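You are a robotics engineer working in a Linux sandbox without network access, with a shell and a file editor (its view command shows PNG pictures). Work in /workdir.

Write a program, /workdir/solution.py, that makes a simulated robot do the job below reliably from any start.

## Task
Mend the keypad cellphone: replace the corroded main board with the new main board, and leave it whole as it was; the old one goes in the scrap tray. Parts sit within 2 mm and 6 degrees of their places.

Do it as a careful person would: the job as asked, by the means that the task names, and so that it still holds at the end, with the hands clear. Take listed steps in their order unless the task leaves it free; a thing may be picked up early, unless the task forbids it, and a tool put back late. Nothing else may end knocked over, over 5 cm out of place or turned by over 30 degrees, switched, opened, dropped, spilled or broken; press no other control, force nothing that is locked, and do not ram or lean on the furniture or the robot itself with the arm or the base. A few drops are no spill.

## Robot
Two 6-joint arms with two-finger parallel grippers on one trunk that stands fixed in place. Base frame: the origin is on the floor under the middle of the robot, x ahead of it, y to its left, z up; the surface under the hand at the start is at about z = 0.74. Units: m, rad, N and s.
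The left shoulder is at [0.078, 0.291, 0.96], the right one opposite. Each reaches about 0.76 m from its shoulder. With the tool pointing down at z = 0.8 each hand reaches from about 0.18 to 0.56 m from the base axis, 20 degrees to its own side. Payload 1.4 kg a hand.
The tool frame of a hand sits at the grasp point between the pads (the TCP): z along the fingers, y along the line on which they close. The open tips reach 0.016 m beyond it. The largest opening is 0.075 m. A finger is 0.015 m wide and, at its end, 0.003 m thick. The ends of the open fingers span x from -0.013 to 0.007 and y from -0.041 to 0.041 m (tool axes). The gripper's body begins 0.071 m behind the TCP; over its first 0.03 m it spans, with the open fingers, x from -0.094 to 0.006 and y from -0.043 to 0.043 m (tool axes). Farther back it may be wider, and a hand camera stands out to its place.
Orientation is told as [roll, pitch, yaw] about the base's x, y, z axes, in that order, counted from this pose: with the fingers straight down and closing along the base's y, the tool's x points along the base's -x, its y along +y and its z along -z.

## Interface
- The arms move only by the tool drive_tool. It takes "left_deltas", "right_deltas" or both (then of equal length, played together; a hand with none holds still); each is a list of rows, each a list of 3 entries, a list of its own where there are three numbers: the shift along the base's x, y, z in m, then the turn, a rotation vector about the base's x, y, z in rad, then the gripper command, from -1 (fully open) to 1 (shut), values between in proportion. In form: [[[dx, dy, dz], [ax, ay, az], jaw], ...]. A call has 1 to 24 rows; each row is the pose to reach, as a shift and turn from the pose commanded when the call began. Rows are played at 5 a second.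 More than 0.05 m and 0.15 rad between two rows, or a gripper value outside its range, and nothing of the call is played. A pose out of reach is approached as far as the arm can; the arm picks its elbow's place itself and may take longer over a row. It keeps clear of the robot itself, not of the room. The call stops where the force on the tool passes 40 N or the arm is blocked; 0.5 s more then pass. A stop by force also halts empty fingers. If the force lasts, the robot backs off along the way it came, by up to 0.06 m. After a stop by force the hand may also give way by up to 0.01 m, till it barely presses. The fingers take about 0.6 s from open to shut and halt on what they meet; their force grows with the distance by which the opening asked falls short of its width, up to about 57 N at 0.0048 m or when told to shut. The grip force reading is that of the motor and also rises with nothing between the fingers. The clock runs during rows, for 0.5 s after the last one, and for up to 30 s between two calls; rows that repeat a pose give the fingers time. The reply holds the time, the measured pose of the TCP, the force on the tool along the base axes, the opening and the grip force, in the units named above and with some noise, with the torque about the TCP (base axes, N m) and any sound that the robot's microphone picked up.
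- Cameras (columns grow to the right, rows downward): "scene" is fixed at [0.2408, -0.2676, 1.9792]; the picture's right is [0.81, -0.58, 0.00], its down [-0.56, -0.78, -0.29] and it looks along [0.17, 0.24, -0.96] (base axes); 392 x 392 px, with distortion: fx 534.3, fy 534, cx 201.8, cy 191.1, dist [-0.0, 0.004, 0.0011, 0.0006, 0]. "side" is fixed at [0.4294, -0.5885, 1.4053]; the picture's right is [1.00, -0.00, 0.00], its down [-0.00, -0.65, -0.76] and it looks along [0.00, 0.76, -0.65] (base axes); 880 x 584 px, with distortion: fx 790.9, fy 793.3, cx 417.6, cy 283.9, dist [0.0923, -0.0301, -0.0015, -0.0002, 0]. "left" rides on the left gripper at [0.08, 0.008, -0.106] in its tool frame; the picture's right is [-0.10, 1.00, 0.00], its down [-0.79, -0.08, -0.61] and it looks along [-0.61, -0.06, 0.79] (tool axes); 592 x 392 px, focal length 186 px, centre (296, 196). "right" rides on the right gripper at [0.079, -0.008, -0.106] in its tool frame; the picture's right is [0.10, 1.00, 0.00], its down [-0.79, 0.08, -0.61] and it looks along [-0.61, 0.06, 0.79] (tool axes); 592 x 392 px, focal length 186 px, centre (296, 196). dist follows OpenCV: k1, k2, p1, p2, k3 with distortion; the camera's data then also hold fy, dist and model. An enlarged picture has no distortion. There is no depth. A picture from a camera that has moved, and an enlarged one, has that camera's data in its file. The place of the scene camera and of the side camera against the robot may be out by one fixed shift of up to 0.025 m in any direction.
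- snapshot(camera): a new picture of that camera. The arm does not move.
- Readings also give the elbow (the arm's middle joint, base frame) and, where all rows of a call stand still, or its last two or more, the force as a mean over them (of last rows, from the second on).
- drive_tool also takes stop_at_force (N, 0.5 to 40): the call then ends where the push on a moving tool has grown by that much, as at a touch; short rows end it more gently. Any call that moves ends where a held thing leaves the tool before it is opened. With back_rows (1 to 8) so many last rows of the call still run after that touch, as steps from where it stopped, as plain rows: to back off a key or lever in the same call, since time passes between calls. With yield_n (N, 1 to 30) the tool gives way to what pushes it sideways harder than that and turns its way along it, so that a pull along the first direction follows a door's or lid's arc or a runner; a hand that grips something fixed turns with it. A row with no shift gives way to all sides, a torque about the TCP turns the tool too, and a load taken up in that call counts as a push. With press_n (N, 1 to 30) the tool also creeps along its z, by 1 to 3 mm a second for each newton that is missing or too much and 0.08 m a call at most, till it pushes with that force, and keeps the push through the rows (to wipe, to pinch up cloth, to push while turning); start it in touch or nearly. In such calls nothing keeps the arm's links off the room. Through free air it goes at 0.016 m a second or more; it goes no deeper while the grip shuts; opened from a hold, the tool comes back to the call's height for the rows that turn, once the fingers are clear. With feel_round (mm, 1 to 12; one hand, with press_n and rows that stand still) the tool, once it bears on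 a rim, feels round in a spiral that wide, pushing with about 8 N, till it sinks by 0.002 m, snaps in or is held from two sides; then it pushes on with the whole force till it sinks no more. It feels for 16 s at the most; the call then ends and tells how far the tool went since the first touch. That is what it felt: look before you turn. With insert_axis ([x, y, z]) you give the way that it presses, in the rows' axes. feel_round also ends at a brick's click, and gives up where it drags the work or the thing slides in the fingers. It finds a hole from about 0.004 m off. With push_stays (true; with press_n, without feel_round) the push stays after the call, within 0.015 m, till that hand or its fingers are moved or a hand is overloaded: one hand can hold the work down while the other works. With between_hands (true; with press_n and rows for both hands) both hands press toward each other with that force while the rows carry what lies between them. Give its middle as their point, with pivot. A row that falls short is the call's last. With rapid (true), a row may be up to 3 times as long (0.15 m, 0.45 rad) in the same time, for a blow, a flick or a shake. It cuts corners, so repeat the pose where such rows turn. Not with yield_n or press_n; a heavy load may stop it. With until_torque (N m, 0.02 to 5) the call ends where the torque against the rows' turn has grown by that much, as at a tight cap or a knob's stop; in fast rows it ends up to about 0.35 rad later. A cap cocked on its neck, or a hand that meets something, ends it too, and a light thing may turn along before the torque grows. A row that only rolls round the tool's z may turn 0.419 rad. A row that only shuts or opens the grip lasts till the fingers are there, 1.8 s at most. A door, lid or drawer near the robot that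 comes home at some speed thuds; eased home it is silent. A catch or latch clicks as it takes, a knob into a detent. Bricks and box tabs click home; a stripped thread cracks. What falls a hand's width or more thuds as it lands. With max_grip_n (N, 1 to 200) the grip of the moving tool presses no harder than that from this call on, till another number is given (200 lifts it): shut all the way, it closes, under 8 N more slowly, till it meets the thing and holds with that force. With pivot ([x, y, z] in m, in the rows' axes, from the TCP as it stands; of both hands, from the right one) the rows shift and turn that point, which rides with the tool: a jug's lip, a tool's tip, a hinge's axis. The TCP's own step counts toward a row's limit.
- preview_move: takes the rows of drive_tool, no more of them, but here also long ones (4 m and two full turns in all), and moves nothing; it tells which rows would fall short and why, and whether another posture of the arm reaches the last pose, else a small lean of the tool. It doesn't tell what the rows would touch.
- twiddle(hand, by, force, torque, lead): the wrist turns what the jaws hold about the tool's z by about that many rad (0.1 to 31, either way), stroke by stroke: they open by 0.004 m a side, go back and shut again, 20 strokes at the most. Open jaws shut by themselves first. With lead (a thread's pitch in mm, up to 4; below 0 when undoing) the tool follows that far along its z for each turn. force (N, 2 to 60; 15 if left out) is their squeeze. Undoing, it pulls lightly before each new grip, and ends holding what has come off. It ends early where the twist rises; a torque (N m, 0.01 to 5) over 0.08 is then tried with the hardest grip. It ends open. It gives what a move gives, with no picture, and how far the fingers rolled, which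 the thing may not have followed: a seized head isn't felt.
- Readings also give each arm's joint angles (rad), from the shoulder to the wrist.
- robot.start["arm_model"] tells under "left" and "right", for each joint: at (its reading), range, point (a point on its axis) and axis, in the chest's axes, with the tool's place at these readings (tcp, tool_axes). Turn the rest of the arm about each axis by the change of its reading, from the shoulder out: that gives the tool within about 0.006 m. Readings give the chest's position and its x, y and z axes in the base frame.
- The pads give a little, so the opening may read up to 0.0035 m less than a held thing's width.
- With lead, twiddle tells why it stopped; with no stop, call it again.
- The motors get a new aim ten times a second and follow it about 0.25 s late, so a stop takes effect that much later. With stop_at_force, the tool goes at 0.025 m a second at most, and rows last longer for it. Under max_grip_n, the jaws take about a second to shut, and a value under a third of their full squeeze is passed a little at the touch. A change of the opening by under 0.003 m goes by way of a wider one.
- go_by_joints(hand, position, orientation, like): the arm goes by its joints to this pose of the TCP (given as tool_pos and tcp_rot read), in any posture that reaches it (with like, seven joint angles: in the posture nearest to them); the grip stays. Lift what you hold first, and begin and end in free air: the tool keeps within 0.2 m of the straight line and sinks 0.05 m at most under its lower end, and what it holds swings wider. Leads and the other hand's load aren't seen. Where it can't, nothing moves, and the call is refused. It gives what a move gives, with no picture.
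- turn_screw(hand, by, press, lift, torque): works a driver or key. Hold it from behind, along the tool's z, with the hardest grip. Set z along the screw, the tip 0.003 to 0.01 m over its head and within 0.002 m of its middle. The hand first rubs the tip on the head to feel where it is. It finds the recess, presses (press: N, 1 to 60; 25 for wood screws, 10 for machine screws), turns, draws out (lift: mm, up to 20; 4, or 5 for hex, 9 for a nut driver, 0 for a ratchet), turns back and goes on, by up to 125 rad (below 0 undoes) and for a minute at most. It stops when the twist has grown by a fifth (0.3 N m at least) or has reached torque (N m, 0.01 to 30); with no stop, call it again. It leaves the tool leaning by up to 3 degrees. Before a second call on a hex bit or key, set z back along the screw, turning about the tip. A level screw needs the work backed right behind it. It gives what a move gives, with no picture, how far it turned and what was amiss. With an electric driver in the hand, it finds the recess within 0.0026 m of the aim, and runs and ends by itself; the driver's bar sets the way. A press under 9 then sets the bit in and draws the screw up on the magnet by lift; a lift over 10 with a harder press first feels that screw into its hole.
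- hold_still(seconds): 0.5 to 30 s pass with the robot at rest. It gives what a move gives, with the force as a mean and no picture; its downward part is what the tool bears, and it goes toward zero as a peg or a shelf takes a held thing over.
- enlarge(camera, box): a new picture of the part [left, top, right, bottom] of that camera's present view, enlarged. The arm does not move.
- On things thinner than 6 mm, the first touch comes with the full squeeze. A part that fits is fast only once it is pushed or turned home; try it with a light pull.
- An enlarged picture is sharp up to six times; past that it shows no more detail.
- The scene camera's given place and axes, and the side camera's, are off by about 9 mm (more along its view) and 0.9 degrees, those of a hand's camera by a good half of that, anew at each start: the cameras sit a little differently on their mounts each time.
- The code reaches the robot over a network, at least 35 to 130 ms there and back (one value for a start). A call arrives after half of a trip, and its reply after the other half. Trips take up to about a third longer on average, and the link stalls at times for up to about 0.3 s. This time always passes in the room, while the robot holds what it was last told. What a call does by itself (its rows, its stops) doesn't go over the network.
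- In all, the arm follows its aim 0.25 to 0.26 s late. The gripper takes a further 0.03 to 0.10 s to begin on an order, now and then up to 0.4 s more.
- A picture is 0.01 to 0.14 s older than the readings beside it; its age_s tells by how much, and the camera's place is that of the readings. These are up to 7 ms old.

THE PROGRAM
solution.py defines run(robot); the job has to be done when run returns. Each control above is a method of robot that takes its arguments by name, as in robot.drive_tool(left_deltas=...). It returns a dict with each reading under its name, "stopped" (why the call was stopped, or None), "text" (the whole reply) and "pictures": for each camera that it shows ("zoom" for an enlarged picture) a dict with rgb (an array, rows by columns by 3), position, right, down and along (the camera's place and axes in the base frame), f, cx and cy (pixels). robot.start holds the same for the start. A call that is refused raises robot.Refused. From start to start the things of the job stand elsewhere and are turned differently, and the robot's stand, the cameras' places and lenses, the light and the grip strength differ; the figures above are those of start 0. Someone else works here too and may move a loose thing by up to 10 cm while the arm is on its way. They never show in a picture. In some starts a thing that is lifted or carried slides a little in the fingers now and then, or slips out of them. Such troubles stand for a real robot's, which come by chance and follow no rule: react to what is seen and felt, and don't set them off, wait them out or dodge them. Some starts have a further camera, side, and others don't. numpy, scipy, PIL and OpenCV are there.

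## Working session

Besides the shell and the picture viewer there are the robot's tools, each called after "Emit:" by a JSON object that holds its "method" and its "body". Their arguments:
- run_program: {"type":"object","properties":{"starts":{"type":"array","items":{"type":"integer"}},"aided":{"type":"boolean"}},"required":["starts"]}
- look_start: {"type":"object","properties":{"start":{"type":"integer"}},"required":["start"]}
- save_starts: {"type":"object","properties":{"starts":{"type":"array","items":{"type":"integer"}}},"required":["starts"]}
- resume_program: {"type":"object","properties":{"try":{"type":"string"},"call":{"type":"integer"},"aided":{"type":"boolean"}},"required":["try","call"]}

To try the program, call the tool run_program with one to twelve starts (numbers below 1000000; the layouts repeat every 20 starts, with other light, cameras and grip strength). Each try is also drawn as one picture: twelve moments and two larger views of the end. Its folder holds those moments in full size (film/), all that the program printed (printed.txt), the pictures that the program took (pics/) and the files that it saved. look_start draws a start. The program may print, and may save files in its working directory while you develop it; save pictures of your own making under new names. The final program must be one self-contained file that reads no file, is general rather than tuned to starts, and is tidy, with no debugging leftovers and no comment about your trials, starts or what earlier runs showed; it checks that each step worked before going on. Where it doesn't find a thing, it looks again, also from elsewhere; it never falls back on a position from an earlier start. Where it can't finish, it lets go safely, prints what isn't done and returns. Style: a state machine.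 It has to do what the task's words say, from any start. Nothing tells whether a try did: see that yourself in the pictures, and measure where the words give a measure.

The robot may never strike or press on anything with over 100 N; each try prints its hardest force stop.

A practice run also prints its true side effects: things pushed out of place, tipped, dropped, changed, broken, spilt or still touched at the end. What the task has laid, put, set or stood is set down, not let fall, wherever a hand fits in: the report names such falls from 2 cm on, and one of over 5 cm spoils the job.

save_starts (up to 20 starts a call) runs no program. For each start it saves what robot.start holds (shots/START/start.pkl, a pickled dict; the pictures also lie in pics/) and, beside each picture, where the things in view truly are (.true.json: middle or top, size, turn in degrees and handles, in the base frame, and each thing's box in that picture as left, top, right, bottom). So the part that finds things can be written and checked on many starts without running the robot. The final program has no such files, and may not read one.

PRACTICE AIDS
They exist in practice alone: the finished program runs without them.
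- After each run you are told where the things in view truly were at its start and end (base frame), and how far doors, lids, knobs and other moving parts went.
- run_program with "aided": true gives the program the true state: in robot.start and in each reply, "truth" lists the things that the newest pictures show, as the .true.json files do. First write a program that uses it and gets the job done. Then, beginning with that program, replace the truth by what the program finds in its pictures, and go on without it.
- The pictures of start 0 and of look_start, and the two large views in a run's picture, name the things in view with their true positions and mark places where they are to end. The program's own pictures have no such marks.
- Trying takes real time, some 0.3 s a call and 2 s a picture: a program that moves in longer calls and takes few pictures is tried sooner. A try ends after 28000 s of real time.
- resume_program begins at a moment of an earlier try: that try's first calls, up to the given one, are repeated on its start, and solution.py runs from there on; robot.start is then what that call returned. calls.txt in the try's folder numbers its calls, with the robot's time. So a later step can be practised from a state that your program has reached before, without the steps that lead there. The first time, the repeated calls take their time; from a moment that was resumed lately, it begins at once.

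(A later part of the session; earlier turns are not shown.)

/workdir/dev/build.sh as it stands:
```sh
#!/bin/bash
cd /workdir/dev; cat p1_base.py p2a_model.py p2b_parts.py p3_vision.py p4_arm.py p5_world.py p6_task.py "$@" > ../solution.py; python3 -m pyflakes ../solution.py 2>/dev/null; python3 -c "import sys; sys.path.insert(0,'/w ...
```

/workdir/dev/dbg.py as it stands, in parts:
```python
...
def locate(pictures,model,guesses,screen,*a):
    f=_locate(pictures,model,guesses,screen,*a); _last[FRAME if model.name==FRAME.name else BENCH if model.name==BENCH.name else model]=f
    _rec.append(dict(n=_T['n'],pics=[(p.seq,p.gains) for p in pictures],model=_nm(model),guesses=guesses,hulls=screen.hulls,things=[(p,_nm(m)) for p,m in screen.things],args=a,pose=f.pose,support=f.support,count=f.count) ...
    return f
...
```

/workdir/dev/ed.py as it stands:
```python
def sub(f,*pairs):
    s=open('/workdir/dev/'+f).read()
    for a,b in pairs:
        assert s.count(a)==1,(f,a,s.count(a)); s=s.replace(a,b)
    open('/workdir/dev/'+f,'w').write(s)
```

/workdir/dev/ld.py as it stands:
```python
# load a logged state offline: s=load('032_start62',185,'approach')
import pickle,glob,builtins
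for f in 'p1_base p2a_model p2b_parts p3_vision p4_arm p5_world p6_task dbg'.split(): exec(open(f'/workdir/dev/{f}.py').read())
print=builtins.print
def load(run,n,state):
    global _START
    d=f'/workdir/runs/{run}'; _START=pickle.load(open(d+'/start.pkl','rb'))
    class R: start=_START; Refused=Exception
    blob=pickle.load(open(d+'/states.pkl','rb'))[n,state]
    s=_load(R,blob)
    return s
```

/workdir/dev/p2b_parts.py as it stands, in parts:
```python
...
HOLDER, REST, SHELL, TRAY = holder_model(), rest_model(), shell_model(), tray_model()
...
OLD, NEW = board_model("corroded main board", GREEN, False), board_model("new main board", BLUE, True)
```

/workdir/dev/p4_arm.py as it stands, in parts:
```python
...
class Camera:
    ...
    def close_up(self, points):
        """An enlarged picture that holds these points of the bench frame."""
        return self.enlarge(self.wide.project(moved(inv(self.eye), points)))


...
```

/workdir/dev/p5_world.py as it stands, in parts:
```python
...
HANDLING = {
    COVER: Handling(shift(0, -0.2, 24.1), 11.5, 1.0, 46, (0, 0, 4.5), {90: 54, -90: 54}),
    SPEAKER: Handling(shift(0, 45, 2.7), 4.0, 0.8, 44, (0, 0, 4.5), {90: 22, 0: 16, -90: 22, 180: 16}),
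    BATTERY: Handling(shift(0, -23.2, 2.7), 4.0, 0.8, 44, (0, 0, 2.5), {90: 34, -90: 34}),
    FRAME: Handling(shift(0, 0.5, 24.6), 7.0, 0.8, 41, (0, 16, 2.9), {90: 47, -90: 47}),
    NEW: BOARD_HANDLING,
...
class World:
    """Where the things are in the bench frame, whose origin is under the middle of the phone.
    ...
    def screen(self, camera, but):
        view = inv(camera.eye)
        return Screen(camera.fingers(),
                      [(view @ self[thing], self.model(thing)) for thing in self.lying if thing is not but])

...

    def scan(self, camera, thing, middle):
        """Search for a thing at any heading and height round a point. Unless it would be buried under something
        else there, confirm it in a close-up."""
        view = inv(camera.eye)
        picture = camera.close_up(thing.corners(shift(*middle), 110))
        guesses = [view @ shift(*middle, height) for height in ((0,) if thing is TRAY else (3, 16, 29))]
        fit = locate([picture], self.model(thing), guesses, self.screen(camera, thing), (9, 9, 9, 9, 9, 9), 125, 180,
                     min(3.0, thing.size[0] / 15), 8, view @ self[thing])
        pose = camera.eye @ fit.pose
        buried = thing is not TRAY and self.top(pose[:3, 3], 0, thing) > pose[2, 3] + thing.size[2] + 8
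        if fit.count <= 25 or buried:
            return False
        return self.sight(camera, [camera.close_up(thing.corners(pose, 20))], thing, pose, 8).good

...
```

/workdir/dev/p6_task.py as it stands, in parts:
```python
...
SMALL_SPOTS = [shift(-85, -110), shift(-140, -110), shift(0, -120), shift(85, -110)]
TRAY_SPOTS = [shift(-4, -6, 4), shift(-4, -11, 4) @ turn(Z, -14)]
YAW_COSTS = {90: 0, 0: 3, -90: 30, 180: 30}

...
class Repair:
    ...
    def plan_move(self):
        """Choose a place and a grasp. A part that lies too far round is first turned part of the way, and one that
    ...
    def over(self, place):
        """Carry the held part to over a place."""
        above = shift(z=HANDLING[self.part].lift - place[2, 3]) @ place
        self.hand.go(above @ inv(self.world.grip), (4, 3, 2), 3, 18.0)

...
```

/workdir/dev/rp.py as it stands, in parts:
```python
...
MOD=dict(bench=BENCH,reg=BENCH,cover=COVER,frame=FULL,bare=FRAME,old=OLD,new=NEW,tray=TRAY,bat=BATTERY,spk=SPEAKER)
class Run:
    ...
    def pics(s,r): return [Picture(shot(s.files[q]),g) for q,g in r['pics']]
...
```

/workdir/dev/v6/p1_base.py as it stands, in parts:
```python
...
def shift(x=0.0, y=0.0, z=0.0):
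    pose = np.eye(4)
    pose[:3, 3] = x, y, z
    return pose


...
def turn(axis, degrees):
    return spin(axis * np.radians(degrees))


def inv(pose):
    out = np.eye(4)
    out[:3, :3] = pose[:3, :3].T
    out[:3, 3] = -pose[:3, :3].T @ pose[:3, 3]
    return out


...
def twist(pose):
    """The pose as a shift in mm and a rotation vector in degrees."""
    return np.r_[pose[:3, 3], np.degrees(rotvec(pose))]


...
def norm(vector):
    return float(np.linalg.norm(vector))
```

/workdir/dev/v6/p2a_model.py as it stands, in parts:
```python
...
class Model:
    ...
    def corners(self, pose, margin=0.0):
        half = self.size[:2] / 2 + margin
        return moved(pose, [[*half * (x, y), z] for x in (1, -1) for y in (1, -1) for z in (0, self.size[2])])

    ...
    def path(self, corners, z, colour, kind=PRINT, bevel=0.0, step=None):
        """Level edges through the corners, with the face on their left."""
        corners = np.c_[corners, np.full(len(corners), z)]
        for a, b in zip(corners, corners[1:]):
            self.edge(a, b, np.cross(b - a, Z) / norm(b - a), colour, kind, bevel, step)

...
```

View /workdir/pics/m.png

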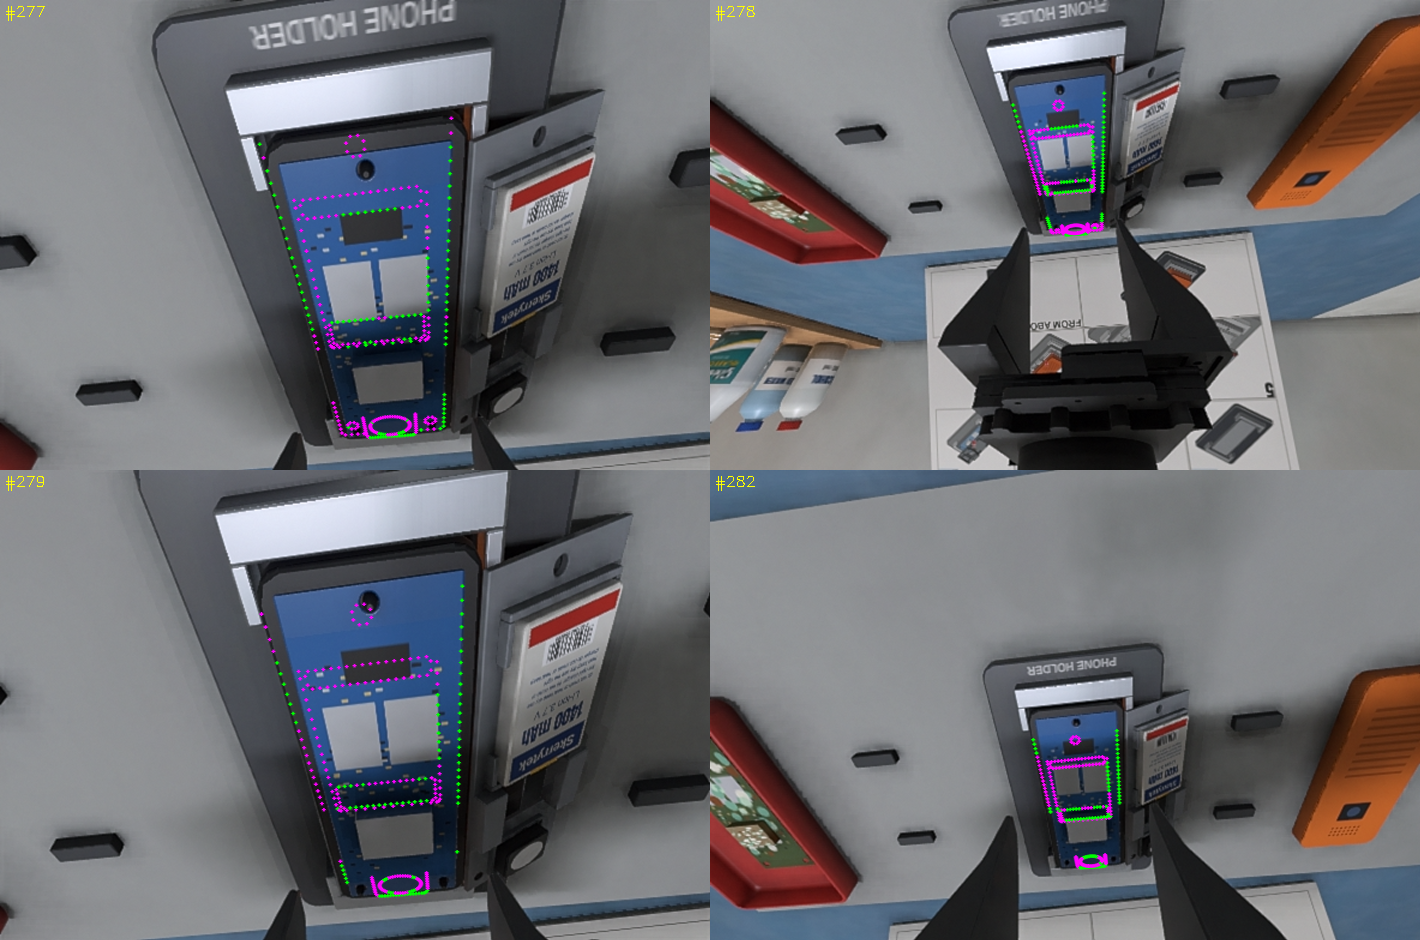

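```bash
cd /workdir/dev; cat p2a_model.py p3_vision.py
```

```text
# ---------------------------------------------------------------- edge models

LIGHT = np.array([1, 1, 1]) / 3
DARK = -LIGHT
ORANGE = np.array([0.7, 0, -0.7])
BLUE = -ORANGE
GREEN = np.array([-0.45, 1.3, -0.85])
RED = np.array([0.6, -1.25, 0.65])


def rectangle(width, length, x=0.0, y=0.0, corner=0.0):
    """Counter-clockwise outline, with rounded corners if asked."""
    points = []
    for quarter, (sx, sy) in enumerate([(1, 1), (-1, 1), (-1, -1), (1, -1)]):
        for angle in np.radians(90 * quarter + np.linspace(0, 90, 4 if corner else 1)):
            points.append([x + sx * (width / 2 - corner) + corner * np.cos(angle),
                           y + sy * (length / 2 - corner) + corner * np.sin(angle)])
    return np.array(points)


def oval(width, length, x=0.0, y=0.0, sides=12):
    angles = np.linspace(0, 2 * np.pi, sides, endpoint=False)
    return np.c_[x + width / 2 * np.cos(angles), y + length / 2 * np.sin(angles)]


class Model:
    """Points on the visible edges of a thing, and boxes that hide what lies behind them.

    Each point has its edge's direction, the direction out of the face, and the colour by which the face
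    stands out from its surroundings.
    """
    PRINT, TOP, FOOT = 0, 1, -1

    def __init__(self, name, size, step):
        self.name, self.size, self.step = name, np.array(size, float), step
        self.rows, self.boxes = np.zeros((0, 14)), []

    points = property(lambda self: self.rows[:, 0:3])
    tangents = property(lambda self: self.rows[:, 3:6])
    outward = property(lambda self: self.rows[:, 6:9])
    colours = property(lambda self: self.rows[:, 9:12])
    kinds = property(lambda self: self.rows[:, 12])
    bevels = property(lambda self: self.rows[:, 13])

    def corners(self, pose, margin=0.0):
        half = self.size[:2] / 2 + margin
        return moved(pose, [[*half * (x, y), z] for x in (1, -1) for y in (1, -1) for z in (0, self.size[2])])

    def edge(self, a, b, out, colour, kind=PRINT, bevel=0.0, step=None):
        a, b = np.array(a, float), np.array(b, float)
        count = max(1, round(norm(b - a) / (step or self.step)))
        points = a + np.outer((np.arange(count) + 0.5) / count, b - a) - bevel * (out + kind * Z)
        rest = np.tile(np.r_[(b - a) / norm(b - a), out, colour, kind, bevel], (count, 1))
        self.rows = np.vstack([self.rows, np.c_[points, rest]])

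    def path(self, corners, z, colour, kind=PRINT, bevel=0.0, step=None):
        """Level edges through the corners, with the face on their left."""
        corners = np.c_[corners, np.full(len(corners), z)]
        for a, b in zip(corners, corners[1:]):
            self.edge(a, b, np.cross(b - a, Z) / norm(b - a), colour, kind, bevel, step)

    def patch(self, outline, z, colour, kind=PRINT, bevel=0.0, step=None):
        self.path(np.vstack([outline, outline[:1]]), z, colour, kind, bevel, step)

    def hide(self, outline, low, high):
        self.boxes.append((np.r_[outline.min(axis=0), low], np.r_[outline.max(axis=0), high]))

    def solid(self, outline, low, high, colour, bevel=0.0, foot=None):
        """An upright prism: its top rim shows where the wall is turned away, its foot where the wall is seen."""
        self.patch(outline, high, colour, self.TOP, bevel)
        if foot is not None:
            self.patch(outline, low, foot, self.FOOT, bevel)
        self.hide(outline, low, high)

    def carrying(self, loads):
        """This model together with others that sit on it, each given with its shift."""
        whole = Model(self.name, self.size, self.step)
        whole.rows, whole.boxes = self.rows, list(self.boxes)
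        for load, offset in loads:
            whole.rows = np.vstack([whole.rows, load.rows + np.r_[offset, np.zeros(11)]])
            whole.boxes += [(low + offset, high + offset) for low, high in load.boxes]
        return whole

# ---------------------------------------------------------------- vision

class Picture:
    """A white-balanced picture and its projection; points are given in the camera's frame."""

    def __init__(self, shot, gains=None):
        rgb = np.asarray(shot["rgb"], np.float32)
        self.gains = self.balance(rgb) if gains is None else gains
        self.rgb = rgb * self.gains
        self.height, self.width = rgb.shape[:2]
        self.f = float(shot["f"])
        self.centre = np.array([shot["cx"], shot["cy"]], float) - 0.5
        self.pose = shift(*np.asarray(shot["position"]) * 1000)
        axes = np.column_stack([shot["right"], shot["down"], shot["along"]])
        self.pose[:3, :3] = Rotation.from_matrix(axes).as_matrix()

    @staticmethod
    def balance(rgb):
        pixels = rgb[::3, ::3].reshape(-1, 3)
        top = pixels.max(axis=1)
        grey = pixels[(top - pixels.min(axis=1) < 0.27 * top) & (top > 70) & (top < 250)]
        if len(grey) < 100:
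            return np.ones(3, np.float32)
        return (1 / np.median(grey / grey.mean(axis=1, keepdims=True), axis=0)).astype(np.float32)

    def project(self, points):
        return self.centre + self.f * points[..., :2] / np.maximum(points[..., 2:], 1.0)

    def rays(self, pixels):
        flat = (np.asarray(pixels, float) - self.centre) / self.f
        return np.concatenate([flat, np.ones(flat.shape[:-1] + (1,))], axis=-1)

    def holds(self, pixels, margin=3):
        return np.all((pixels > margin) & (pixels < np.array([self.width, self.height]) - 1 - margin), axis=-1)

    def sample(self, pixels, image=None):
        grid = pixels.reshape(pixels.shape[0], -1, 2).astype(np.float32)
        image = self.rgb if image is None else image
        values = cv2.remap(image, grid, None, cv2.INTER_LINEAR, borderMode=cv2.BORDER_REPLICATE)
        return values.reshape(pixels.shape[:-1] + image.shape[2:])


def behind(points, pose, boxes, margin):
    """Which points the boxes of a thing at this pose hide from the camera."""
    eye = inv(pose)[:3, 3]
    rays = moved(inv(pose), points) - eye
    rays[np.abs(rays) < 1e-9] = 1e-9
    hidden = np.zeros(len(points), bool)
    for low, high in boxes:
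        pad = np.maximum(margin, (low - high) / 2 + 0.05)
        a, b = (low - pad - eye) / rays, (high + pad - eye) / rays
        enter, leave = np.minimum(a, b).max(axis=1), np.maximum(a, b).min(axis=1)
        hidden |= (enter < leave) & (enter > 0) & (enter < 1 - 2.0 / np.linalg.norm(rays, axis=1))
    return hidden


def within(points, hull):
    """Which points the camera sees inside the convex hull of other points."""
    flat = points[:, :2] / points[:, 2:]
    ring = cv2.convexHull((hull[:, :2] / hull[:, 2:]).astype(np.float32))[:, 0]
    sides = np.roll(ring, -1, axis=0) - ring
    offsets = flat[:, None] - ring
    cross = sides[:, 0] * offsets[..., 1] - sides[:, 1] * offsets[..., 0]
    return (cross >= 0).all(axis=1) | (cross <= 0).all(axis=1)


class Screen:
    """What stands in the camera's way: convex hulls, and other things as (pose, model)."""

    def __init__(self, hulls=(), things=()):
        self.hulls, self.things = list(hulls), list(things)

    def hides(self, points):
        hidden = np.zeros(len(points), bool)
        for hull in self.hulls:
            hidden |= within(points, hull)
        for pose, model in self.things:
            hidden |= behind(points, pose, model.boxes, np.array([1.0, 1.0, -2.0]))
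        return hidden


def outline_of(model, pose, screen):
    """Edge points that show at this pose: their numbers, places, tangents and normals across the line of sight."""
    rotation = pose[:3, :3].T
    points, tangents = moved(pose, model.points), model.tangents @ rotation
    across = np.cross(tangents, points)
    across /= np.linalg.norm(across, axis=1, keepdims=True) + 1e-9
    away = np.sum(model.outward @ rotation * points, axis=1) / np.linalg.norm(points, axis=1)
    side = model.outward + model.kinds[:, None] * Z
    across *= np.sign(np.sum(across * (side @ rotation), axis=1))[:, None]
    points = points + across * model.bevels[:, None]
    shown = (points[:, 2] > 25) & (model.kinds * away > -0.02)
    shown &= ~behind(points, pose, model.boxes, -0.5) & ~screen.hides(points)
    return np.flatnonzero(shown), points[shown], tangents[shown], across[shown]


def directions(picture, points, tangents, across):
    """Pixels of edge points, with the edges' unit tangents and outward normals in the picture."""
    pixels = picture.project(points)
    along = picture.project(points + 0.1 * tangents) - pixels
    along /= np.linalg.norm(along, axis=1, keepdims=True) + 1e-9
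    normal = along[:, ::-1] * [1, -1]
    normal *= np.sign(np.sum(normal * (picture.project(points + 0.1 * across) - pixels), axis=1))[:, None]
    return pixels, along, normal


def find_edges(picture, pixels, along, normal, colours, reach):
    """Offsets along the normals of the three strongest steps of the right colour (NaN where there is none)."""
    offsets = np.arange(-np.ceil(reach) - 3, np.ceil(reach) + 3.1, 0.5)
    grid = (pixels[:, None, None] + offsets[:, None, None] * normal[:, None, None]
            + np.arange(-2, 3)[:, None] * along[:, None, None])
    profile = picture.sample(grid).mean(axis=2)
    value = cv2.GaussianBlur(np.einsum("nkc,nc->nk", profile, colours), (7, 1), 1.2)
    step = value[:, :-4] - value[:, 4:]
    strength = step / (cv2.blur(profile.mean(axis=2), (9, 1))[:, 2:-2] + 25)
    peak = (step[:, 1:-1] > step[:, :-2]) & (step[:, 1:-1] >= step[:, 2:])
    strength = np.where(peak, strength[:, 1:-1], 0)
    best = np.argsort(-strength, axis=1)[:, :3]
    row = np.arange(len(pixels))[:, None]
    before, at, after = step[row, best], step[row, best + 1], step[row, best + 2]
    found = offsets[best + 3] + 0.25 * (before - after) / np.minimum(before - 2 * at + after, -1e-6)
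    strength = strength[row, best]
    return np.where((strength > 0.05) & (strength > 0.4 * strength[:, :1]), found, np.nan)


class Fit:
    """A thing's pose in the camera's frame, with the number of edge points in view and the share that agrees."""

    def __init__(self, pose, seen=0, support=0.0):
        self.pose, self.seen, self.support = pose, seen, support
        self.count = count = round(seen * support)
        self.merit = self.support * count ** 0.5
        self.good = self.support > 0.6 and count > 45
        self.plausible = self.support > 0.4 and count > 25


def measure(pictures, model, pose, screen, reach):
    """Lines of sight to the edges found near the model, each looked for in the sharpest picture that holds it."""
    index, points, tangents, across = outline_of(model, pose, screen)
    normals, (scale, lengths) = np.full((len(index), 3, 3), np.nan), np.zeros((2, len(index)))
    for picture in sorted(pictures, key=lambda p: -p.f):
        pixels, along, normal = directions(picture, points, tangents, across)
        use = picture.holds(pixels, 5) & (scale == 0)
        if not use.any():
            continue
        scale[use] = picture.f / points[use, 2]
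        lengths[use] = np.linalg.norm(picture.project(points + tangents) - pixels, axis=1)[use]
        pixels, along, normal = pixels[use], along[use], normal[use]
        offsets = find_edges(picture, pixels, along, normal, model.colours[index[use]],
                             max(1.5, reach * np.median(scale[use])))
        found = pixels[:, None] + offsets[..., None] * normal[:, None]
        planes = np.cross(picture.rays(found), picture.rays(found + along[:, None]))
        planes /= np.linalg.norm(planes, axis=2, keepdims=True)
        normals[use] = planes * np.sign(np.einsum("nkc,nc->nk", planes, across[use]))[..., None]
    seen = scale > 0
    return index[seen], normals[seen], 0.1 + 0.3 / scale[seen], lengths[seen]


def misses(model, pose, index, normals):
    """For each edge point, the nearest of its lines of sight and the distance from it in mm."""
    gaps = np.einsum("nkc,nc->nk", normals, moved(pose, model.points[index])) + model.bevels[index, None]
    gaps = np.nan_to_num(gaps, nan=1e3)
    row, nearest = np.arange(len(index)), np.abs(gaps).argmin(axis=1)
    return np.nan_to_num(normals[row, nearest]), gaps[row, nearest]


def refine(pictures, model, pose, screen, doubt, reaches=(3.0, 1.5, 0.8), prior=None):
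    """Pull the model onto the edges, held toward the prior pose by its doubt (mm and degrees in its own axes)."""
    prior = pose if prior is None else prior
    stiffness = np.diag(1 / np.square(np.asarray(doubt, float)))
    for reach in reaches:
        index, normals, noise, lengths = measure(pictures, model, pose, screen, reach)
        if len(index) < 12:
            return Fit(pose)
        for width in np.geomspace(1.3 * reach, 0.4 * reach, 6):
            normal, gap = misses(model, pose, index, normals)
            weight = np.clip(1 - (gap / np.maximum(width, 2.5 * noise)) ** 2, 0, 1) ** 2 / (3 * noise) ** 2
            local = normal @ pose[:3, :3]
            slope = np.c_[local, np.radians(np.cross(model.points[index], local))]
            pull = slope.T @ (weight * gap) + stiffness @ twist(inv(prior) @ pose)
            pose = pose @ untwist(-np.linalg.solve(slope.T * weight @ slope + stiffness, pull))
    agree = np.abs(misses(model, pose, index, normals)[1]) < 1.5 * noise
    return Fit(pose, len(agree), np.average(agree, weights=lengths))


def search(picture, model, pose, screen, radius, angle, keep=4, grain=1.5):
    """Best places for the model among shifts and turns in its own plane, as (score, pose)."""
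    level = np.median(model.points[:, 2])
    eye = inv(pose)[:3, 3]
    index = outline_of(model, pose, Screen())[0] if angle < 45 else np.flatnonzero(model.kinds >= 0)
    index = index[np.hypot(*model.points[index, :2].T) < norm(model.size)]
    index = index[::1 + len(index) // 260]
    if len(index) < 12 or eye[2] < model.size[2] + 3:
        return []
    span, pad = int(radius / grain), int(0.75 * norm(model.size) / grain)
    ticks = np.arange(-span - pad, span + pad + 1) * grain
    fine = np.repeat(ticks, 2) + np.tile([-0.25, 0.25], len(ticks)) * grain
    ground = moved(pose, np.dstack([*np.meshgrid(fine, fine), np.full((len(fine),) * 2, level)]))
    blur = max(0.3, 0.2 * grain * picture.f / norm(eye))
    plan = picture.sample(picture.project(ground), cv2.GaussianBlur(picture.rgb, (0, 0), blur))
    plan = cv2.GaussianBlur(cv2.resize(plan, (len(ticks),) * 2, interpolation=cv2.INTER_AREA), (0, 0), 0.7)
    ground = ground[::2, ::2].reshape(-1, 3)
    free = picture.holds(picture.project(ground)) & (ground[:, 2] > 25)
    free[free] = ~screen.hides(ground[free])
    free = free.reshape(plan.shape[:2]).astype(np.float32)
    slopes = [slope / (plan.mean(axis=2, keepdims=True) + 25) for slope in np.gradient(plan, axis=(1, 0))]
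    maps, scored = {}, []
    pitch = np.degrees(1.3 * grain / np.percentile(np.hypot(*model.points[index, :2].T), 80))
    for degrees in np.arange(-(angle // pitch), angle // pitch + 1) * pitch:
        points = moved(turn(Z, degrees), model.points[index])
        points = eye + (points - eye) * ((level - eye[2]) / (points[:, 2] - eye[2]))[:, None]
        cells = np.rint(points[:, :2] / grain).astype(int) + pad
        outward = moved(turn(Z, degrees), model.outward[index])
        sectors = np.rint(np.arctan2(outward[:, 1], outward[:, 0]) * 8 / np.pi).astype(int) % 16
        total, count = np.zeros((2, 2 * span + 1, 2 * span + 1), np.float32)
        for (x, y), sector, colour in zip(cells, sectors, model.colours[index]):
            if 0 <= x <= 2 * pad and 0 <= y <= 2 * pad:
                key = (sector, *colour)
                if key not in maps:
                    drop = -(slopes[0] * np.cos(sector * np.pi / 8) + slopes[1] * np.sin(sector * np.pi / 8))
                    maps[key] = np.clip(drop @ colour / 0.08, -0.3, 1).astype(np.float32) * free
                window = np.s_[y:y + 2 * span + 1, x:x + 2 * span + 1]
                total += maps[key][window]
                count += free[window]
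        score = total / (count + 0.25 * len(index))
        peaks = np.argwhere(score == cv2.dilate(score, np.ones((3, 3))))
        for y, x in peaks[np.argsort(-score[tuple(peaks.T)])[:keep]]:
            scored.append((float(score[y, x]), (np.array([x, y]) - span) * grain, degrees))
    best = []
    for score, offset, degrees in sorted(scored, key=lambda item: -item[0]):
        if all(norm(offset - other) > 2.5 * grain or abs(degrees - turned) > 3.5 * pitch for _, other, turned in best):
            best.append((score, offset, degrees))
        if len(best) == keep:
            break
    return [(score, pose @ shift(*offset) @ turn(Z, degrees)) for score, offset, degrees in best]


def locate(pictures, model, guesses, screen, doubt, radius, angle, grain=1.5, keep=4, likely=None):
    """Search round each guessed pose and refine the best places; the likely pose wins where they are no better."""
    found = [hit for guess in guesses for hit in search(pictures[0], model, guess, screen, radius, angle, keep, grain)]
    starts = [guesses[0] if likely is None else likely] + [hit[1] for hit in sorted(found, key=lambda h: -h[0])[:keep]]
    fits = [refine(pictures, model, start, screen, doubt, (2 * grain, 1.5 * grain, 1.5, 0.8)) for start in starts]
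    return max(fits, key=lambda fit: fit.merit + 0.3 * (fit is fits[0]))
```

```bash
cd /workdir/dev; cat > /tmp/e.py <<'EOF'
from ed import sub
sub('p5_world.py',('''    def scan(self, camera, thing, middle):
        """Search for a thing at any heading and height round a point. Unless it would be buried under something
        else there, confirm it in a close-up."""
        view = inv(camera.eye)
        picture = camera.close_up(thing.corners(shift(*middle), 110))
        guesses = [view @ shift(*middle, height) for height in ((0,) if thing is TRAY else (3, 16, 29))]
''','''    def planes(self, middle):
        """The planes near a point that a part may lie in: level, or leaning on the phone or on a wall of the tray."""
        ridges = [(shift(side * 30), side) for side in (1, -1)]
        ridges += [(self[TRAY] @ shift(wall), side) for wall in (49, -49) for side in (1, -1)]
        slopes = [ridge @ shift(side * 19, 0, 11) @ turn(Y, side * 31) for ridge, side in ridges]
        return ([shift(*middle, height) for height in (3, 16, 29)]
                + [slope for slope in slopes if norm(slope[:2, 3] - middle) < 85])

    def scan(self, camera, thing, middle):
        """Search for a thing at any heading round a point. Unless it would be buried under something else there,
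        confirm it in a close-up."""
        view = inv(camera.eye)
        picture = camera.close_up(thing.corners(shift(*middle), 110))
        guesses = [view @ plane for plane in ([shift(*middle)] if thing is TRAY else self.planes(middle))]
'''))
sub('p6_task.py',('''TRAY_SPOTS = [shift(-4, -6, 4), shift(-4, -11, 4) @ turn(Z, -14)]
''','''# The later spots in the tray are for an arm near the end of its reach; on the last, the near end touches down first.
TRAY_SPOTS = [shift(-4, -6, 4), shift(-4, -11, 4) @ turn(Z, -14), shift(-4, -9, 13.2) @ turn(Z, -14) @ turn(X, 9)]
'''),('''        above = shift(z=HANDLING[self.part].lift - place[2, 3]) @ place
''','''        above = shift(z=HANDLING[self.part].lift - self.part.corners(place)[:, 2].min()) @ place
'''))
EOF
PYTHONPATH=. python3 /tmp/e.py; python3 z1.py | cut -d'|' -f1,3,4; python3 - <<'EOF'
exec(open('ld.py').read())
for n in (88,185):
    s=load('032_start62',n,'approach'); w=s.world; s.part,s.purpose=OLD,'scrap'; s.plan_move(); print(s.purpose,twist(inv(w[TRAY])@s.place))
EOF
```

```text
(432, 80) cl l90/0 0.49,0.73 @-190,5 | sc r90/36 0.57,0.25 @251,-6 | fi r90/27 0.26,0.34 @-0,0 
(503, 151) cl l90/0 0.25,0.97 @-190,5 | sc r90/51 0.33,0.12 @251,-11 | fi l0/36 0.25,0.91 @-0,0 
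(361, 151) cl l90/0 0.87,0.42 @-190,5 | sc r90/27 0.27,0.27 @251,-6 | fi l90/0 0.29,0.86 @-0,0 
(503, 80) cl l90/3 0.15,1.00 @-190,5 | sc r90/51 0.61,0.15 @251,-6 | fi r90/42 0.25,0.41 @-0,0 
(467, 186) cl l90/0 0.49,0.89 @-190,5 | sc r90/51 0.32,0.16 @251,-6 | fi l0/24 0.23,0.88 @-0,0 
(467, 115) cl l90/0 0.39,0.87 @-190,5 | sc r90/48 0.56,0.25 @251,-6 | fi l0/30 0.23,0.93 @-0,0 
(467, 45) cl l90/0 0.23,0.93 @-190,5 | sc r90/42 0.70,0.23 @251,-6 | fi r90/30 0.24,0.41 @-0,0 
(397, 115) cl l90/0 0.76,0.57 @-190,5 | sc r90/30 0.40,0.24 @251,-6 | fi l0/18 0.29,1.01 @-0,0 
  plan right yaw 90 pitch 48 room [0.28, 0.16] 12 0.0
scrap [ -4.   -9.   13.2   9.   -1.1 -14. ]
  plan right yaw 90 pitch 48 room [0.27, 0.14] 12 0.0
scrap [ -4.   -9.   13.2   9.   -1.1 -14. ]
```

```bash
cd /workdir/dev; cat > s1.py <<'EOF'
# replay the logged wide scans with the leaning planes added
from rp import *
import time
exec(open('p5_world.py').read())
for run in sys.argv[1:]:
  for d in sorted(glob.glob('/workdir/runs/'+run)):
    R=Run(os.path.basename(d)); k=0
    for r in R.rec:
        if r['model'] in('reg','bench','tray') or len(r['args'])<3 or r['args'][1]!=125: continue
        k+=1
        if k>7: break
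        view=[p for p,m in r['things'] if m=='bench'][0]; w=World()
        tr=[p for p,m in r['things'] if m=='tray'][0]; w.lying[TRAY]=inv(view)@tr
        mid=(inv(view)@r['guesses'][0])[:2,3]; t=time.time()
        g=[view@p for p in w.planes(mid)]
        f=locate(R.pics(r),MOD[r['model']],g,R.screen(r),*r['args'])
        same=norm(twist(inv(f.pose)@r['pose']))<1
        print(os.path.basename(d),r['n'],r['model'],len(g),f"{r['support']:.2f}/{r['count']}",'same' if same else f"-> {f.support:.2f}/{f.count} {twist(inv(view)@r['pose']).round()} {twist(inv(view)@f.pose).round()}",f'{time.time()-t:.1f}s')
EOF
python3 s1.py '032*52' '032*62' '031*62' '031*56' '032*70' '032*68'
```

```text
032_start52 9 new 4 0.95/270 same 2.9s
032_start52 42 cover 4 0.51/100 -> 0.84/145 [-48.   0.   9.   1.   2.  -2.] [-45.  -2.  17.  -1. -40.  -2.] 2.4s
032_start52 46 cover 4 0.83/157 same 2.3s
032_start52 175 old 7 0.86/134 same 4.0s
032_start52 278 frame 5 0.37/113 -> 0.75/159 [ 1.  7. 23. -2.  2.  1.] [-46.   2.  12.  -0. -32.  -0.] 3.9s
032_start52 282 frame 5 0.38/103 -> 0.78/99 [-0.  9. 20. -7.  2.  1.] [-47.   2.  11.  -0. -32.   0.] 3.9s
032_start52 285 frame 5 0.33/96 -> 0.79/227 [ 2.  2. 27. -1. -1.  0.] [-46.   2.  14.  -1. -31.   0.] 3.9s
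032_start62 9 new 4 0.97/237 same 2.9s
032_start62 124 old 4 0.63/70 -> 0.83/115 [  48.  -29.   19.    2.   -1. -180.] [51. -2. 10.  0. 29. -0.] 3.0s
032_start62 133 old 4 0.85/119 same 2.9s
032_start62 518 old 5 0.92/125 same 3.1s
032_start62 2373 old 5 0.77/115 same 3.1s
031_start62 9 new 4 0.97/237 same 3.2s
031_start62 128 old 4 0.73/70 -> 0.82/117 [  43.  -10.    4.    2.   -4. -180.] [46. -2. 11.  0. 32.  0.] 2.7s
031_start62 135 old 4 0.57/54 -> 0.79/114 [164. -29.  17.  -2.   8.  -3.] [46. -2. 12. -1. 33. -1.] 2.4s
031_start62 141 old 4 0.88/137 same 2.8s
031_start62 220 old 3 0.65/111 same 2.1s
031_start62 239 old 3 0.87/136 same 2.2s
031_start62 258 old 3 0.79/137 same 2.3s
031_start56 9 new 4 0.96/234 same 3.7s
031_start56 128 old 6 0.75/112 same 3.7s
031_start56 135 old 5 0.82/144 same 2.7s
031_start56 256 old 7 0.89/113 same 4.7s
031_start56 261 old 7 0.91/128 same 4.5s
031_start56 496 old 7 0.91/128 same 4.3s
032_start70 9 new 4 0.98/238 same 3.7s
032_start70 39 cover 4 0.73/126 same 3.4s
032_start70 334 old 7 0.90/141 same 4.8s
032_start70 508 old 7 0.90/141 same 4.5s
032_start68 9 new 4 0.99/281 same 3.6s
032_start68 42 cover 4 0.79/157 -> 0.83/145 [-51.  -1.  11.   0. -23.   0.] [-51.  -1.  10.   0. -28.   0.] 2.8s
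032_start68 223 old 7 0.88/150 same 3.6s
032_start68 366 cover 4 0.77/153 same 2.4s
032_start68 430 old 7 0.87/136 same 2.9s
```

```bash
cd /workdir/dev; ./build.sh dbg.py inj.py
```

```text
(no output)
```

Emit:
{"method": "run_program", "body": {"starts": [62,52,82,102,86,91,96,84,98,93,95,122], "aided": true}}

```text
start 62: the program ran to its end; ended at 563 s after 499 calls; force stops 0; side effects: none; picture: runs/033_start62/film.png
truly, at the start (base frame, m): new main board middle [0.598, 0.055, 0.76], turned -45.0 degrees; front shell middle [0.503, 0.151, 0.771], turned -45.0 degrees; orange back cover middle [0.503, 0.151, 0.78], turned -45.0 degrees; scrap top [0.683, -0.03, 0.752], turned -45.0 degrees; phone holder middle [0.503, 0.151, 0.758], turned -45.0 degrees; repair board middle [0.489, 0.136, 0.748], turned -45.0 degrees; repair leaflet middle [0.674, 0.319, 0.873], turned -48.0 degrees
truly, at the end (base frame, m): new main board middle [0.502, 0.151, 0.776], turned -45.0 degrees; keypad phone battery middle [0.486, 0.134, 0.779], turned -45.0 degrees; loudspeaker middle [0.534, 0.183, 0.78], turned -45.0 degrees; front shell middle [0.502, 0.151, 0.771], turned -45.0 degrees; inner frame middle [0.502, 0.151, 0.778], turned -45.0 degrees; orange back cover middle [0.502, 0.151, 0.78], turned -45.0 degrees; corroded main board middle [0.678, -0.031, 0.756], turned -59.0 degrees; scrap top [0.683, -0.03, 0.752], turned -45.0 degrees; phone holder middle [0.502, 0.151, 0.758], turned -45.0 degrees; repair board middle [0.489, 0.136, 0.748], turned -45.0 degrees
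The phone has its new main board and is closed; the corroded

start 52: the program ran to its end; ended at 542 s after 537 calls; force stops 0; side effects: none; picture: runs/033_start52/film.png
truly, at the start (base frame, m): new main board middle [0.598, -0.015, 0.76], turned -45.0 degrees; front shell middle [0.503, 0.08, 0.771], turned -45.0 degrees; orange back cover middle [0.503, 0.08, 0.78], turned -45.0 degrees; scrap top [0.683, -0.1, 0.752], turned -45.0 degrees; phone holder middle [0.503, 0.08, 0.758], turned -45.0 degrees; repair board middle [0.489, 0.066, 0.748], turned -45.0 degrees; repair leaflet middle [0.671, 0.249, 0.873], turned -42.0 degrees; scrap tray middle [0.683, -0.1, 0.76], turned -45.0 degrees
truly, at the end (base frame, m): new main board middle [0.503, 0.08, 0.776], turned -45.0 degrees; keypad phone battery middle [0.487, 0.064, 0.779], turned -45.0 degrees; loudspeaker middle [0.535, 0.112, 0.78], turned -45.0 degrees; front shell middle [0.503, 0.08, 0.771], turned -45.0 degrees; inner frame middle [0.503, 0.08, 0.778], turned -45.0 degrees; orange back cover middle [0.503, 0.08, 0.78], turned -45.0 degrees; corroded main board middle [0.68, -0.103, 0.756], turned -45.0 degrees; scrap top [0.683, -0.1, 0.752], turned -45.0 degrees; phone holder middle [0.503, 0.08, 0.758], turned -45.0 degrees; repair board middle [0.489, 0.066, 0.748], turned -45.0 degrees
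grip: the fingers are too deep on the inner frame
The phone has its new main board and is closed; the corroded

start 82: the program ran to its end; ended at 414 s after 401 calls; force stops 0; side effects: none; picture: runs/033_start82/film.png
truly, at the start (base frame, m): new main board middle [0.598, 0.055, 0.76], turned -45.0 degrees; front shell middle [0.503, 0.151, 0.771], turned -45.0 degrees; orange back cover middle [0.503, 0.151, 0.78], turned -45.0 degrees; scrap top [0.683, -0.03, 0.752], turned -45.0 degrees; phone holder middle [0.503, 0.151, 0.758], turned -45.0 degrees; repair board middle [0.489, 0.136, 0.748], turned -45.0 degrees; repair leaflet middle [0.674, 0.319, 0.873], turned -48.0 degrees; scrap tray middle [0.683, -0.03, 0.76], turned -45.0 degrees
truly, at the end (base frame, m): new main board middle [0.502, 0.151, 0.776], turned -45.0 degrees; keypad phone battery middle [0.487, 0.134, 0.779], turned -45.0 degrees; front shell middle [0.503, 0.151, 0.771], turned -45.0 degrees; inner frame middle [0.503, 0.151, 0.778], turned -45.0 degrees; orange back cover middle [0.503, 0.151, 0.78], turned -45.0 degrees; corroded main board middle [0.68, -0.033, 0.756], turned -59.0 degrees; scrap top [0.683, -0.03, 0.752], turned -45.0 degrees; phone holder middle [0.503, 0.151, 0.758], turned -45.0 degrees; repair board middle [0.489, 0.136, 0.748], turned -45.0 degrees
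The phone has its new main board and is closed; the corroded

start 102: the program ran to its end; ended at 461 s after 405 calls; force stops 0; side effects: none; picture: runs/033_start102/film.png
truly, at the start (base frame, m): new main board middle [0.598, 0.055, 0.76], turned -45.0 degrees; front shell middle [0.503, 0.151, 0.771], turned -45.0 degrees; orange back cover middle [0.503, 0.151, 0.78], turned -45.0 degrees; scrap top [0.683, -0.03, 0.752], turned -45.0 degrees; phone holder middle [0.503, 0.151, 0.758], turned -45.0 degrees; repair board middle [0.489, 0.136, 0.748], turned -45.0 degrees; repair leaflet middle [0.674, 0.319, 0.873], turned -48.0 degrees
truly, at the end (base frame, m): new main board middle [0.503, 0.151, 0.776], turned -45.0 degrees; keypad phone battery middle [0.487, 0.135, 0.779], turned -45.0 degrees; loudspeaker middle [0.535, 0.183, 0.78], turned -45.0 degrees; front shell middle [0.503, 0.151, 0.771], turned -45.0 degrees; inner frame middle [0.503, 0.151, 0.778], turned -45.0 degrees; orange back cover middle [0.503, 0.151, 0.78], turned -45.0 degrees; corroded main board middle [0.675, -0.037, 0.756], turned -59.0 degrees; scrap top [0.683, -0.03, 0.752], turned -45.0 degrees; phone holder middle [0.503, 0.151, 0.758], turned -45.0 degrees; repair board middle [0.489, 0.136, 0.748], turned -45.0 degrees
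The phone has its new main board and is closed; the corroded

start 86: the program ran to its end; ended at 431 s after 399 calls; force stops 0; side effects: none; picture: runs/033_start86/film.png
truly, at the start (base frame, m): new main board middle [0.598, -0.016, 0.76], turned -45.0 degrees; front shell middle [0.503, 0.08, 0.771], turned -45.0 degrees; orange back cover middle [0.503, 0.08, 0.78], turned -45.0 degrees; scrap top [0.683, -0.1, 0.752], turned -45.0 degrees; phone holder middle [0.503, 0.08, 0.758], turned -45.0 degrees; repair board middle [0.489, 0.066, 0.748], turned -45.0 degrees; repair leaflet middle [0.657, 0.255, 0.873], turned -47.0 degrees
truly, at the end (base frame, m): new main board middle [0.503, 0.08, 0.776], turned -45.0 degrees; keypad phone battery middle [0.487, 0.064, 0.779], turned -45.0 degrees; loudspeaker middle [0.535, 0.111, 0.78], turned -45.0 degrees; front shell middle [0.503, 0.08, 0.771], turned -45.0 degrees; inner frame middle [0.503, 0.08, 0.778], turned -45.0 degrees; orange back cover middle [0.503, 0.08, 0.78], turned -45.0 degrees; corroded main board middle [0.676, -0.106, 0.756], turned -59.0 degrees; scrap top [0.683, -0.1, 0.752], turned -45.0 degrees; phone holder middle [0.503, 0.08, 0.758], turned -45.0 degrees; repair board middle [0.489, 0.066, 0.748], turned -45.0 degrees
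grip: the fingers are too deep on the inner frame
The phone has its new main board and is closed; the corroded

start 91: the program ran to its end; ended at 428 s after 395 calls; force stops 0; side effects: none; picture: runs/033_start91/film.png
truly, at the start (base frame, m): new main board middle [0.563, 0.091, 0.76], turned -45.0 degrees; front shell middle [0.467, 0.186, 0.771], turned -45.0 degrees; orange back cover middle [0.467, 0.186, 0.78], turned -45.0 degrees; scrap top [0.637, 0.028, 0.752], turned -53.0 degrees; phone holder middle [0.467, 0.186, 0.758], turned -45.0 degrees; repair board middle [0.453, 0.172, 0.748], turned -45.0 degrees; repair leaflet middle [0.628, 0.364, 0.873], turned -48.0 degrees; scrap tray middle [0.637, 0.028, 0.76], turned -53.0 degrees
truly, at the end (base frame, m): new main board middle [0.468, 0.186, 0.776], turned -45.0 degrees; keypad phone battery middle [0.451, 0.17, 0.779], turned -45.0 degrees; loudspeaker middle [0.499, 0.218, 0.78], turned -45.0 degrees; front shell middle [0.468, 0.186, 0.771], turned -45.0 degrees; inner frame middle [0.468, 0.186, 0.778], turned -45.0 degrees; orange back cover middle [0.468, 0.186, 0.78], turned -45.0 degrees; corroded main board middle [0.634, 0.026, 0.756], turned -53.0 degrees; scrap top [0.637, 0.028, 0.752], turned -53.0 degrees; phone holder middle [0.468, 0.186, 0.758], turned -45.0 degrees; repair board middle [0.453, 0.172, 0.748], turned -45.0 degrees; repair leaflet middle [0.628, 0.364, 0.873], turned -48.0 degrees
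The phone has its new main board and is closed; the corroded

start 96: the program ran to its end; ended at 434 s after 396 calls; force stops 0; side effects: none; picture: runs/033_start96/film.png
truly, at the start (base frame, m): new main board middle [0.563, 0.091, 0.76], turned -45.0 degrees; front shell middle [0.467, 0.186, 0.771], turned -45.0 degrees; orange back cover middle [0.467, 0.186, 0.78], turned -45.0 degrees; scrap top [0.648, 0.006, 0.752], turned -45.0 degrees; phone holder middle [0.467, 0.186, 0.758], turned -45.0 degrees; repair board middle [0.453, 0.172, 0.748], turned -45.0 degrees; repair leaflet middle [0.642, 0.351, 0.873], turned -44.0 degrees; scrap tray middle [0.648, 0.006, 0.76], turned -45.0 degrees
truly, at the end (base frame, m): new main board middle [0.467, 0.186, 0.776], turned -45.0 degrees; keypad phone battery middle [0.451, 0.17, 0.779], turned -45.0 degrees; loudspeaker middle [0.499, 0.218, 0.78], turned -45.0 degrees; front shell middle [0.467, 0.186, 0.771], turned -45.0 degrees; inner frame middle [0.467, 0.186, 0.778], turned -45.0 degrees; orange back cover middle [0.467, 0.186, 0.78], turned -45.0 degrees; corroded main board middle [0.643, 0.003, 0.756], turned -45.0 degrees; scrap top [0.648, 0.006, 0.752], turned -45.0 degrees; phone holder middle [0.467, 0.186, 0.758], turned -45.0 degrees; repair board middle [0.453, 0.172, 0.748], turned -45.0 degrees; repair leaflet middle [0.642, 0.351, 0.873], turned -44.0 degrees
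The phone has its new main board and is closed; the corroded

start 84: the program ran to its end; ended at 425 s after 393 calls; force stops 0; side effects: none; picture: runs/033_start84/film.png
truly, at the start (base frame, m): new main board middle [0.457, 0.055, 0.76], turned -45.0 degrees; front shell middle [0.361, 0.151, 0.771], turned -45.0 degrees; orange back cover middle [0.361, 0.151, 0.78], turned -45.0 degrees; scrap top [0.542, -0.029, 0.752], turned -45.0 degrees; phone holder middle [0.361, 0.151, 0.758], turned -45.0 degrees; repair board middle [0.347, 0.137, 0.748], turned -45.0 degrees; repair leaflet middle [0.539, 0.315, 0.873], turned -48.0 degrees; scrap tray middle [0.542, -0.029, 0.76], turned -45.0 degrees
truly, at the end (base frame, m): new main board middle [0.361, 0.151, 0.776], turned -45.0 degrees; keypad phone battery middle [0.345, 0.134, 0.779], turned -44.0 degrees; loudspeaker middle [0.393, 0.183, 0.78], turned -44.0 degrees; front shell middle [0.361, 0.151, 0.771], turned -45.0 degrees; inner frame middle [0.361, 0.151, 0.778], turned -44.0 degrees; orange back cover middle [0.361, 0.151, 0.78], turned -45.0 degrees; corroded main board middle [0.536, -0.032, 0.756], turned -45.0 degrees; scrap top [0.542, -0.029, 0.752], turned -45.0 degrees; phone holder middle [0.361, 0.151, 0.758], turned -45.0 degrees; repair board middle [0.347, 0.137, 0.748], turned -45.0 degrees; repair leaflet middle [0.539, 0.315, 0.873], turned -48.0 degrees
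The phone has its new main board and is closed; the corroded

start 98: the program ran to its end; ended at 396 s after 392 calls; force stops 0; side effects: none; picture: runs/033_start98/film.png
truly, at the start (base frame, m): new main board middle [0.492, 0.02, 0.76], turned -45.0 degrees; front shell middle [0.397, 0.115, 0.771], turned -45.0 degrees; orange back cover middle [0.397, 0.115, 0.78], turned -45.0 degrees; scrap top [0.577, -0.065, 0.752], turned -45.0 degrees; phone holder middle [0.397, 0.115, 0.758], turned -45.0 degrees; repair board middle [0.383, 0.101, 0.748], turned -45.0 degrees; repair leaflet middle [0.554, 0.296, 0.873], turned -43.0 degrees; scrap tray middle [0.577, -0.065, 0.76], turned -45.0 degrees
truly, at the end (base frame, m): new main board middle [0.396, 0.116, 0.776], turned -45.0 degrees; keypad phone battery middle [0.38, 0.099, 0.779], turned -45.0 degrees; loudspeaker middle [0.428, 0.147, 0.78], turned -45.0 degrees; front shell middle [0.397, 0.115, 0.771], turned -45.0 degrees; inner frame middle [0.397, 0.115, 0.778], turned -45.0 degrees; orange back cover middle [0.397, 0.115, 0.78], turned -45.0 degrees; corroded main board middle [0.577, -0.064, 0.756], turned -45.0 degrees; scrap top [0.577, -0.065, 0.752], turned -45.0 degrees; phone holder middle [0.397, 0.115, 0.758], turned -45.0 degrees; repair leaflet middle [0.554, 0.296, 0.873], turned -43.0 degrees; repair board middle [0.382, 0.101, 0.748], turned -45.0 degrees
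The phone has its new main board and is closed; the corroded

start 93: the program ran to its end; ended at 2356 s after 1608 calls; force stops 0; side effects: none; picture: runs/033_start93/film.png
truly, at the start (base frame, m): new main board middle [0.563, 0.02, 0.76], turned -45.0 degrees; front shell middle [0.467, 0.115, 0.771], turned -45.0 degrees; orange back cover middle [0.467, 0.115, 0.78], turned -45.0 degrees; scrap top [0.648, -0.065, 0.752], turned -45.0 degrees; phone holder middle [0.467, 0.115, 0.758], turned -45.0 degrees; repair board middle [0.453, 0.101, 0.748], turned -45.0 degrees; repair leaflet middle [0.635, 0.288, 0.873], turned -43.0 degrees; scrap tray middle [0.648, -0.065, 0.76], turned -45.0 degrees
truly, at the end (base frame, m): new main board middle [0.467, 0.116, 0.776], turned -45.0 degrees; keypad phone battery middle [0.451, 0.099, 0.779], turned -45.0 degrees; loudspeaker middle [0.44, 0.203, 0.759], turned 39.0 degrees; front shell middle [0.467, 0.115, 0.771], turned -45.0 degrees; inner frame middle [0.467, 0.115, 0.778], turned -45.0 degrees; orange back cover middle [0.339, 0.254, 0.756], turned -45.0 degrees; corroded main board middle [0.643, -0.069, 0.756], turned -45.0 degrees; scrap top [0.648, -0.065, 0.752], turned -45.0 degrees; phone holder middle [0.467, 0.115, 0.758], turned -45.0 degrees; repair board middle [0.453, 0.101, 0.748], turned -45.0 degrees; repair leaflet middle [0.635, 0.288, 0.873], turned -43.0 degrees
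reach: the left hand can't reach so far
Not in place: loudspeaker, back cover

start 95: the program ran to its end; ended at 424 s after 397 calls; force stops 0; side effects: none; picture: runs/033_start95/film.png
truly, at the start (base frame, m): new main board middle [0.563, -0.051, 0.76], turned -45.0 degrees; front shell middle [0.467, 0.045, 0.771], turned -45.0 degrees; orange back cover middle [0.467, 0.045, 0.78], turned -45.0 degrees; scrap top [0.648, -0.136, 0.752], turned -45.0 degrees; phone holder middle [0.467, 0.045, 0.758], turned -45.0 degrees; repair board middle [0.453, 0.03, 0.748], turned -45.0 degrees; repair leaflet middle [0.622, 0.22, 0.873], turned -47.0 degrees; scrap tray middle [0.648, -0.136, 0.76], turned -45.0 degrees
truly, at the end (base frame, m): new main board middle [0.467, 0.045, 0.776], turned -45.0 degrees; keypad phone battery middle [0.451, 0.028, 0.779], turned -45.0 degrees; loudspeaker middle [0.499, 0.076, 0.78], turned -45.0 degrees; front shell middle [0.467, 0.045, 0.771], turned -45.0 degrees; inner frame middle [0.467, 0.045, 0.778], turned -45.0 degrees; orange back cover middle [0.467, 0.045, 0.78], turned -45.0 degrees; corroded main board middle [0.646, -0.143, 0.756], turned -45.0 degrees; scrap top [0.651, -0.138, 0.752], turned -45.0 degrees; repair leaflet middle [0.622, 0.22, 0.873], turned -47.0 degrees; phone holder middle [0.467, 0.045, 0.758], turned -45.0 degrees; repair board middle [0.453, 0.03, 0.748], turned -45.0 degrees
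The phone has its new main board and is closed; the corroded

start 122: the program ran to its end; ended at 494 s after 424 calls; force stops 0; side effects: none; picture: runs/033_start122/film.png
truly, at the start (base frame, m): new main board middle [0.598, 0.055, 0.76], turned -45.0 degrees; front shell middle [0.503, 0.151, 0.771], turned -45.0 degrees; orange back cover middle [0.503, 0.151, 0.78], turned -45.0 degrees; scrap top [0.683, -0.03, 0.752], turned -45.0 degrees; phone holder middle [0.503, 0.151, 0.758], turned -45.0 degrees; repair board middle [0.489, 0.136, 0.748], turned -45.0 degrees; repair leaflet middle [0.674, 0.319, 0.873], turned -48.0 degrees; scrap tray middle [0.683, -0.03, 0.76], turned -45.0 degrees
truly, at the end (base frame, m): new main board middle [0.502, 0.15, 0.776], turned -45.0 degrees; keypad phone battery middle [0.487, 0.134, 0.779], turned -45.0 degrees; loudspeaker middle [0.535, 0.182, 0.78], turned -45.0 degrees; front shell middle [0.503, 0.151, 0.771], turned -45.0 degrees; inner frame middle [0.503, 0.151, 0.778], turned -45.0 degrees; orange back cover middle [0.503, 0.151, 0.78], turned -45.0 degrees; corroded main board middle [0.679, -0.033, 0.756], turned -59.0 degrees; scrap top [0.683, -0.03, 0.752], turned -45.0 degrees; phone holder middle [0.503, 0.151, 0.758], turned -45.0 degrees; repair board middle [0.489, 0.136, 0.748], turned -45.0 degrees
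The phone has its new main board and is closed; the corroded
```

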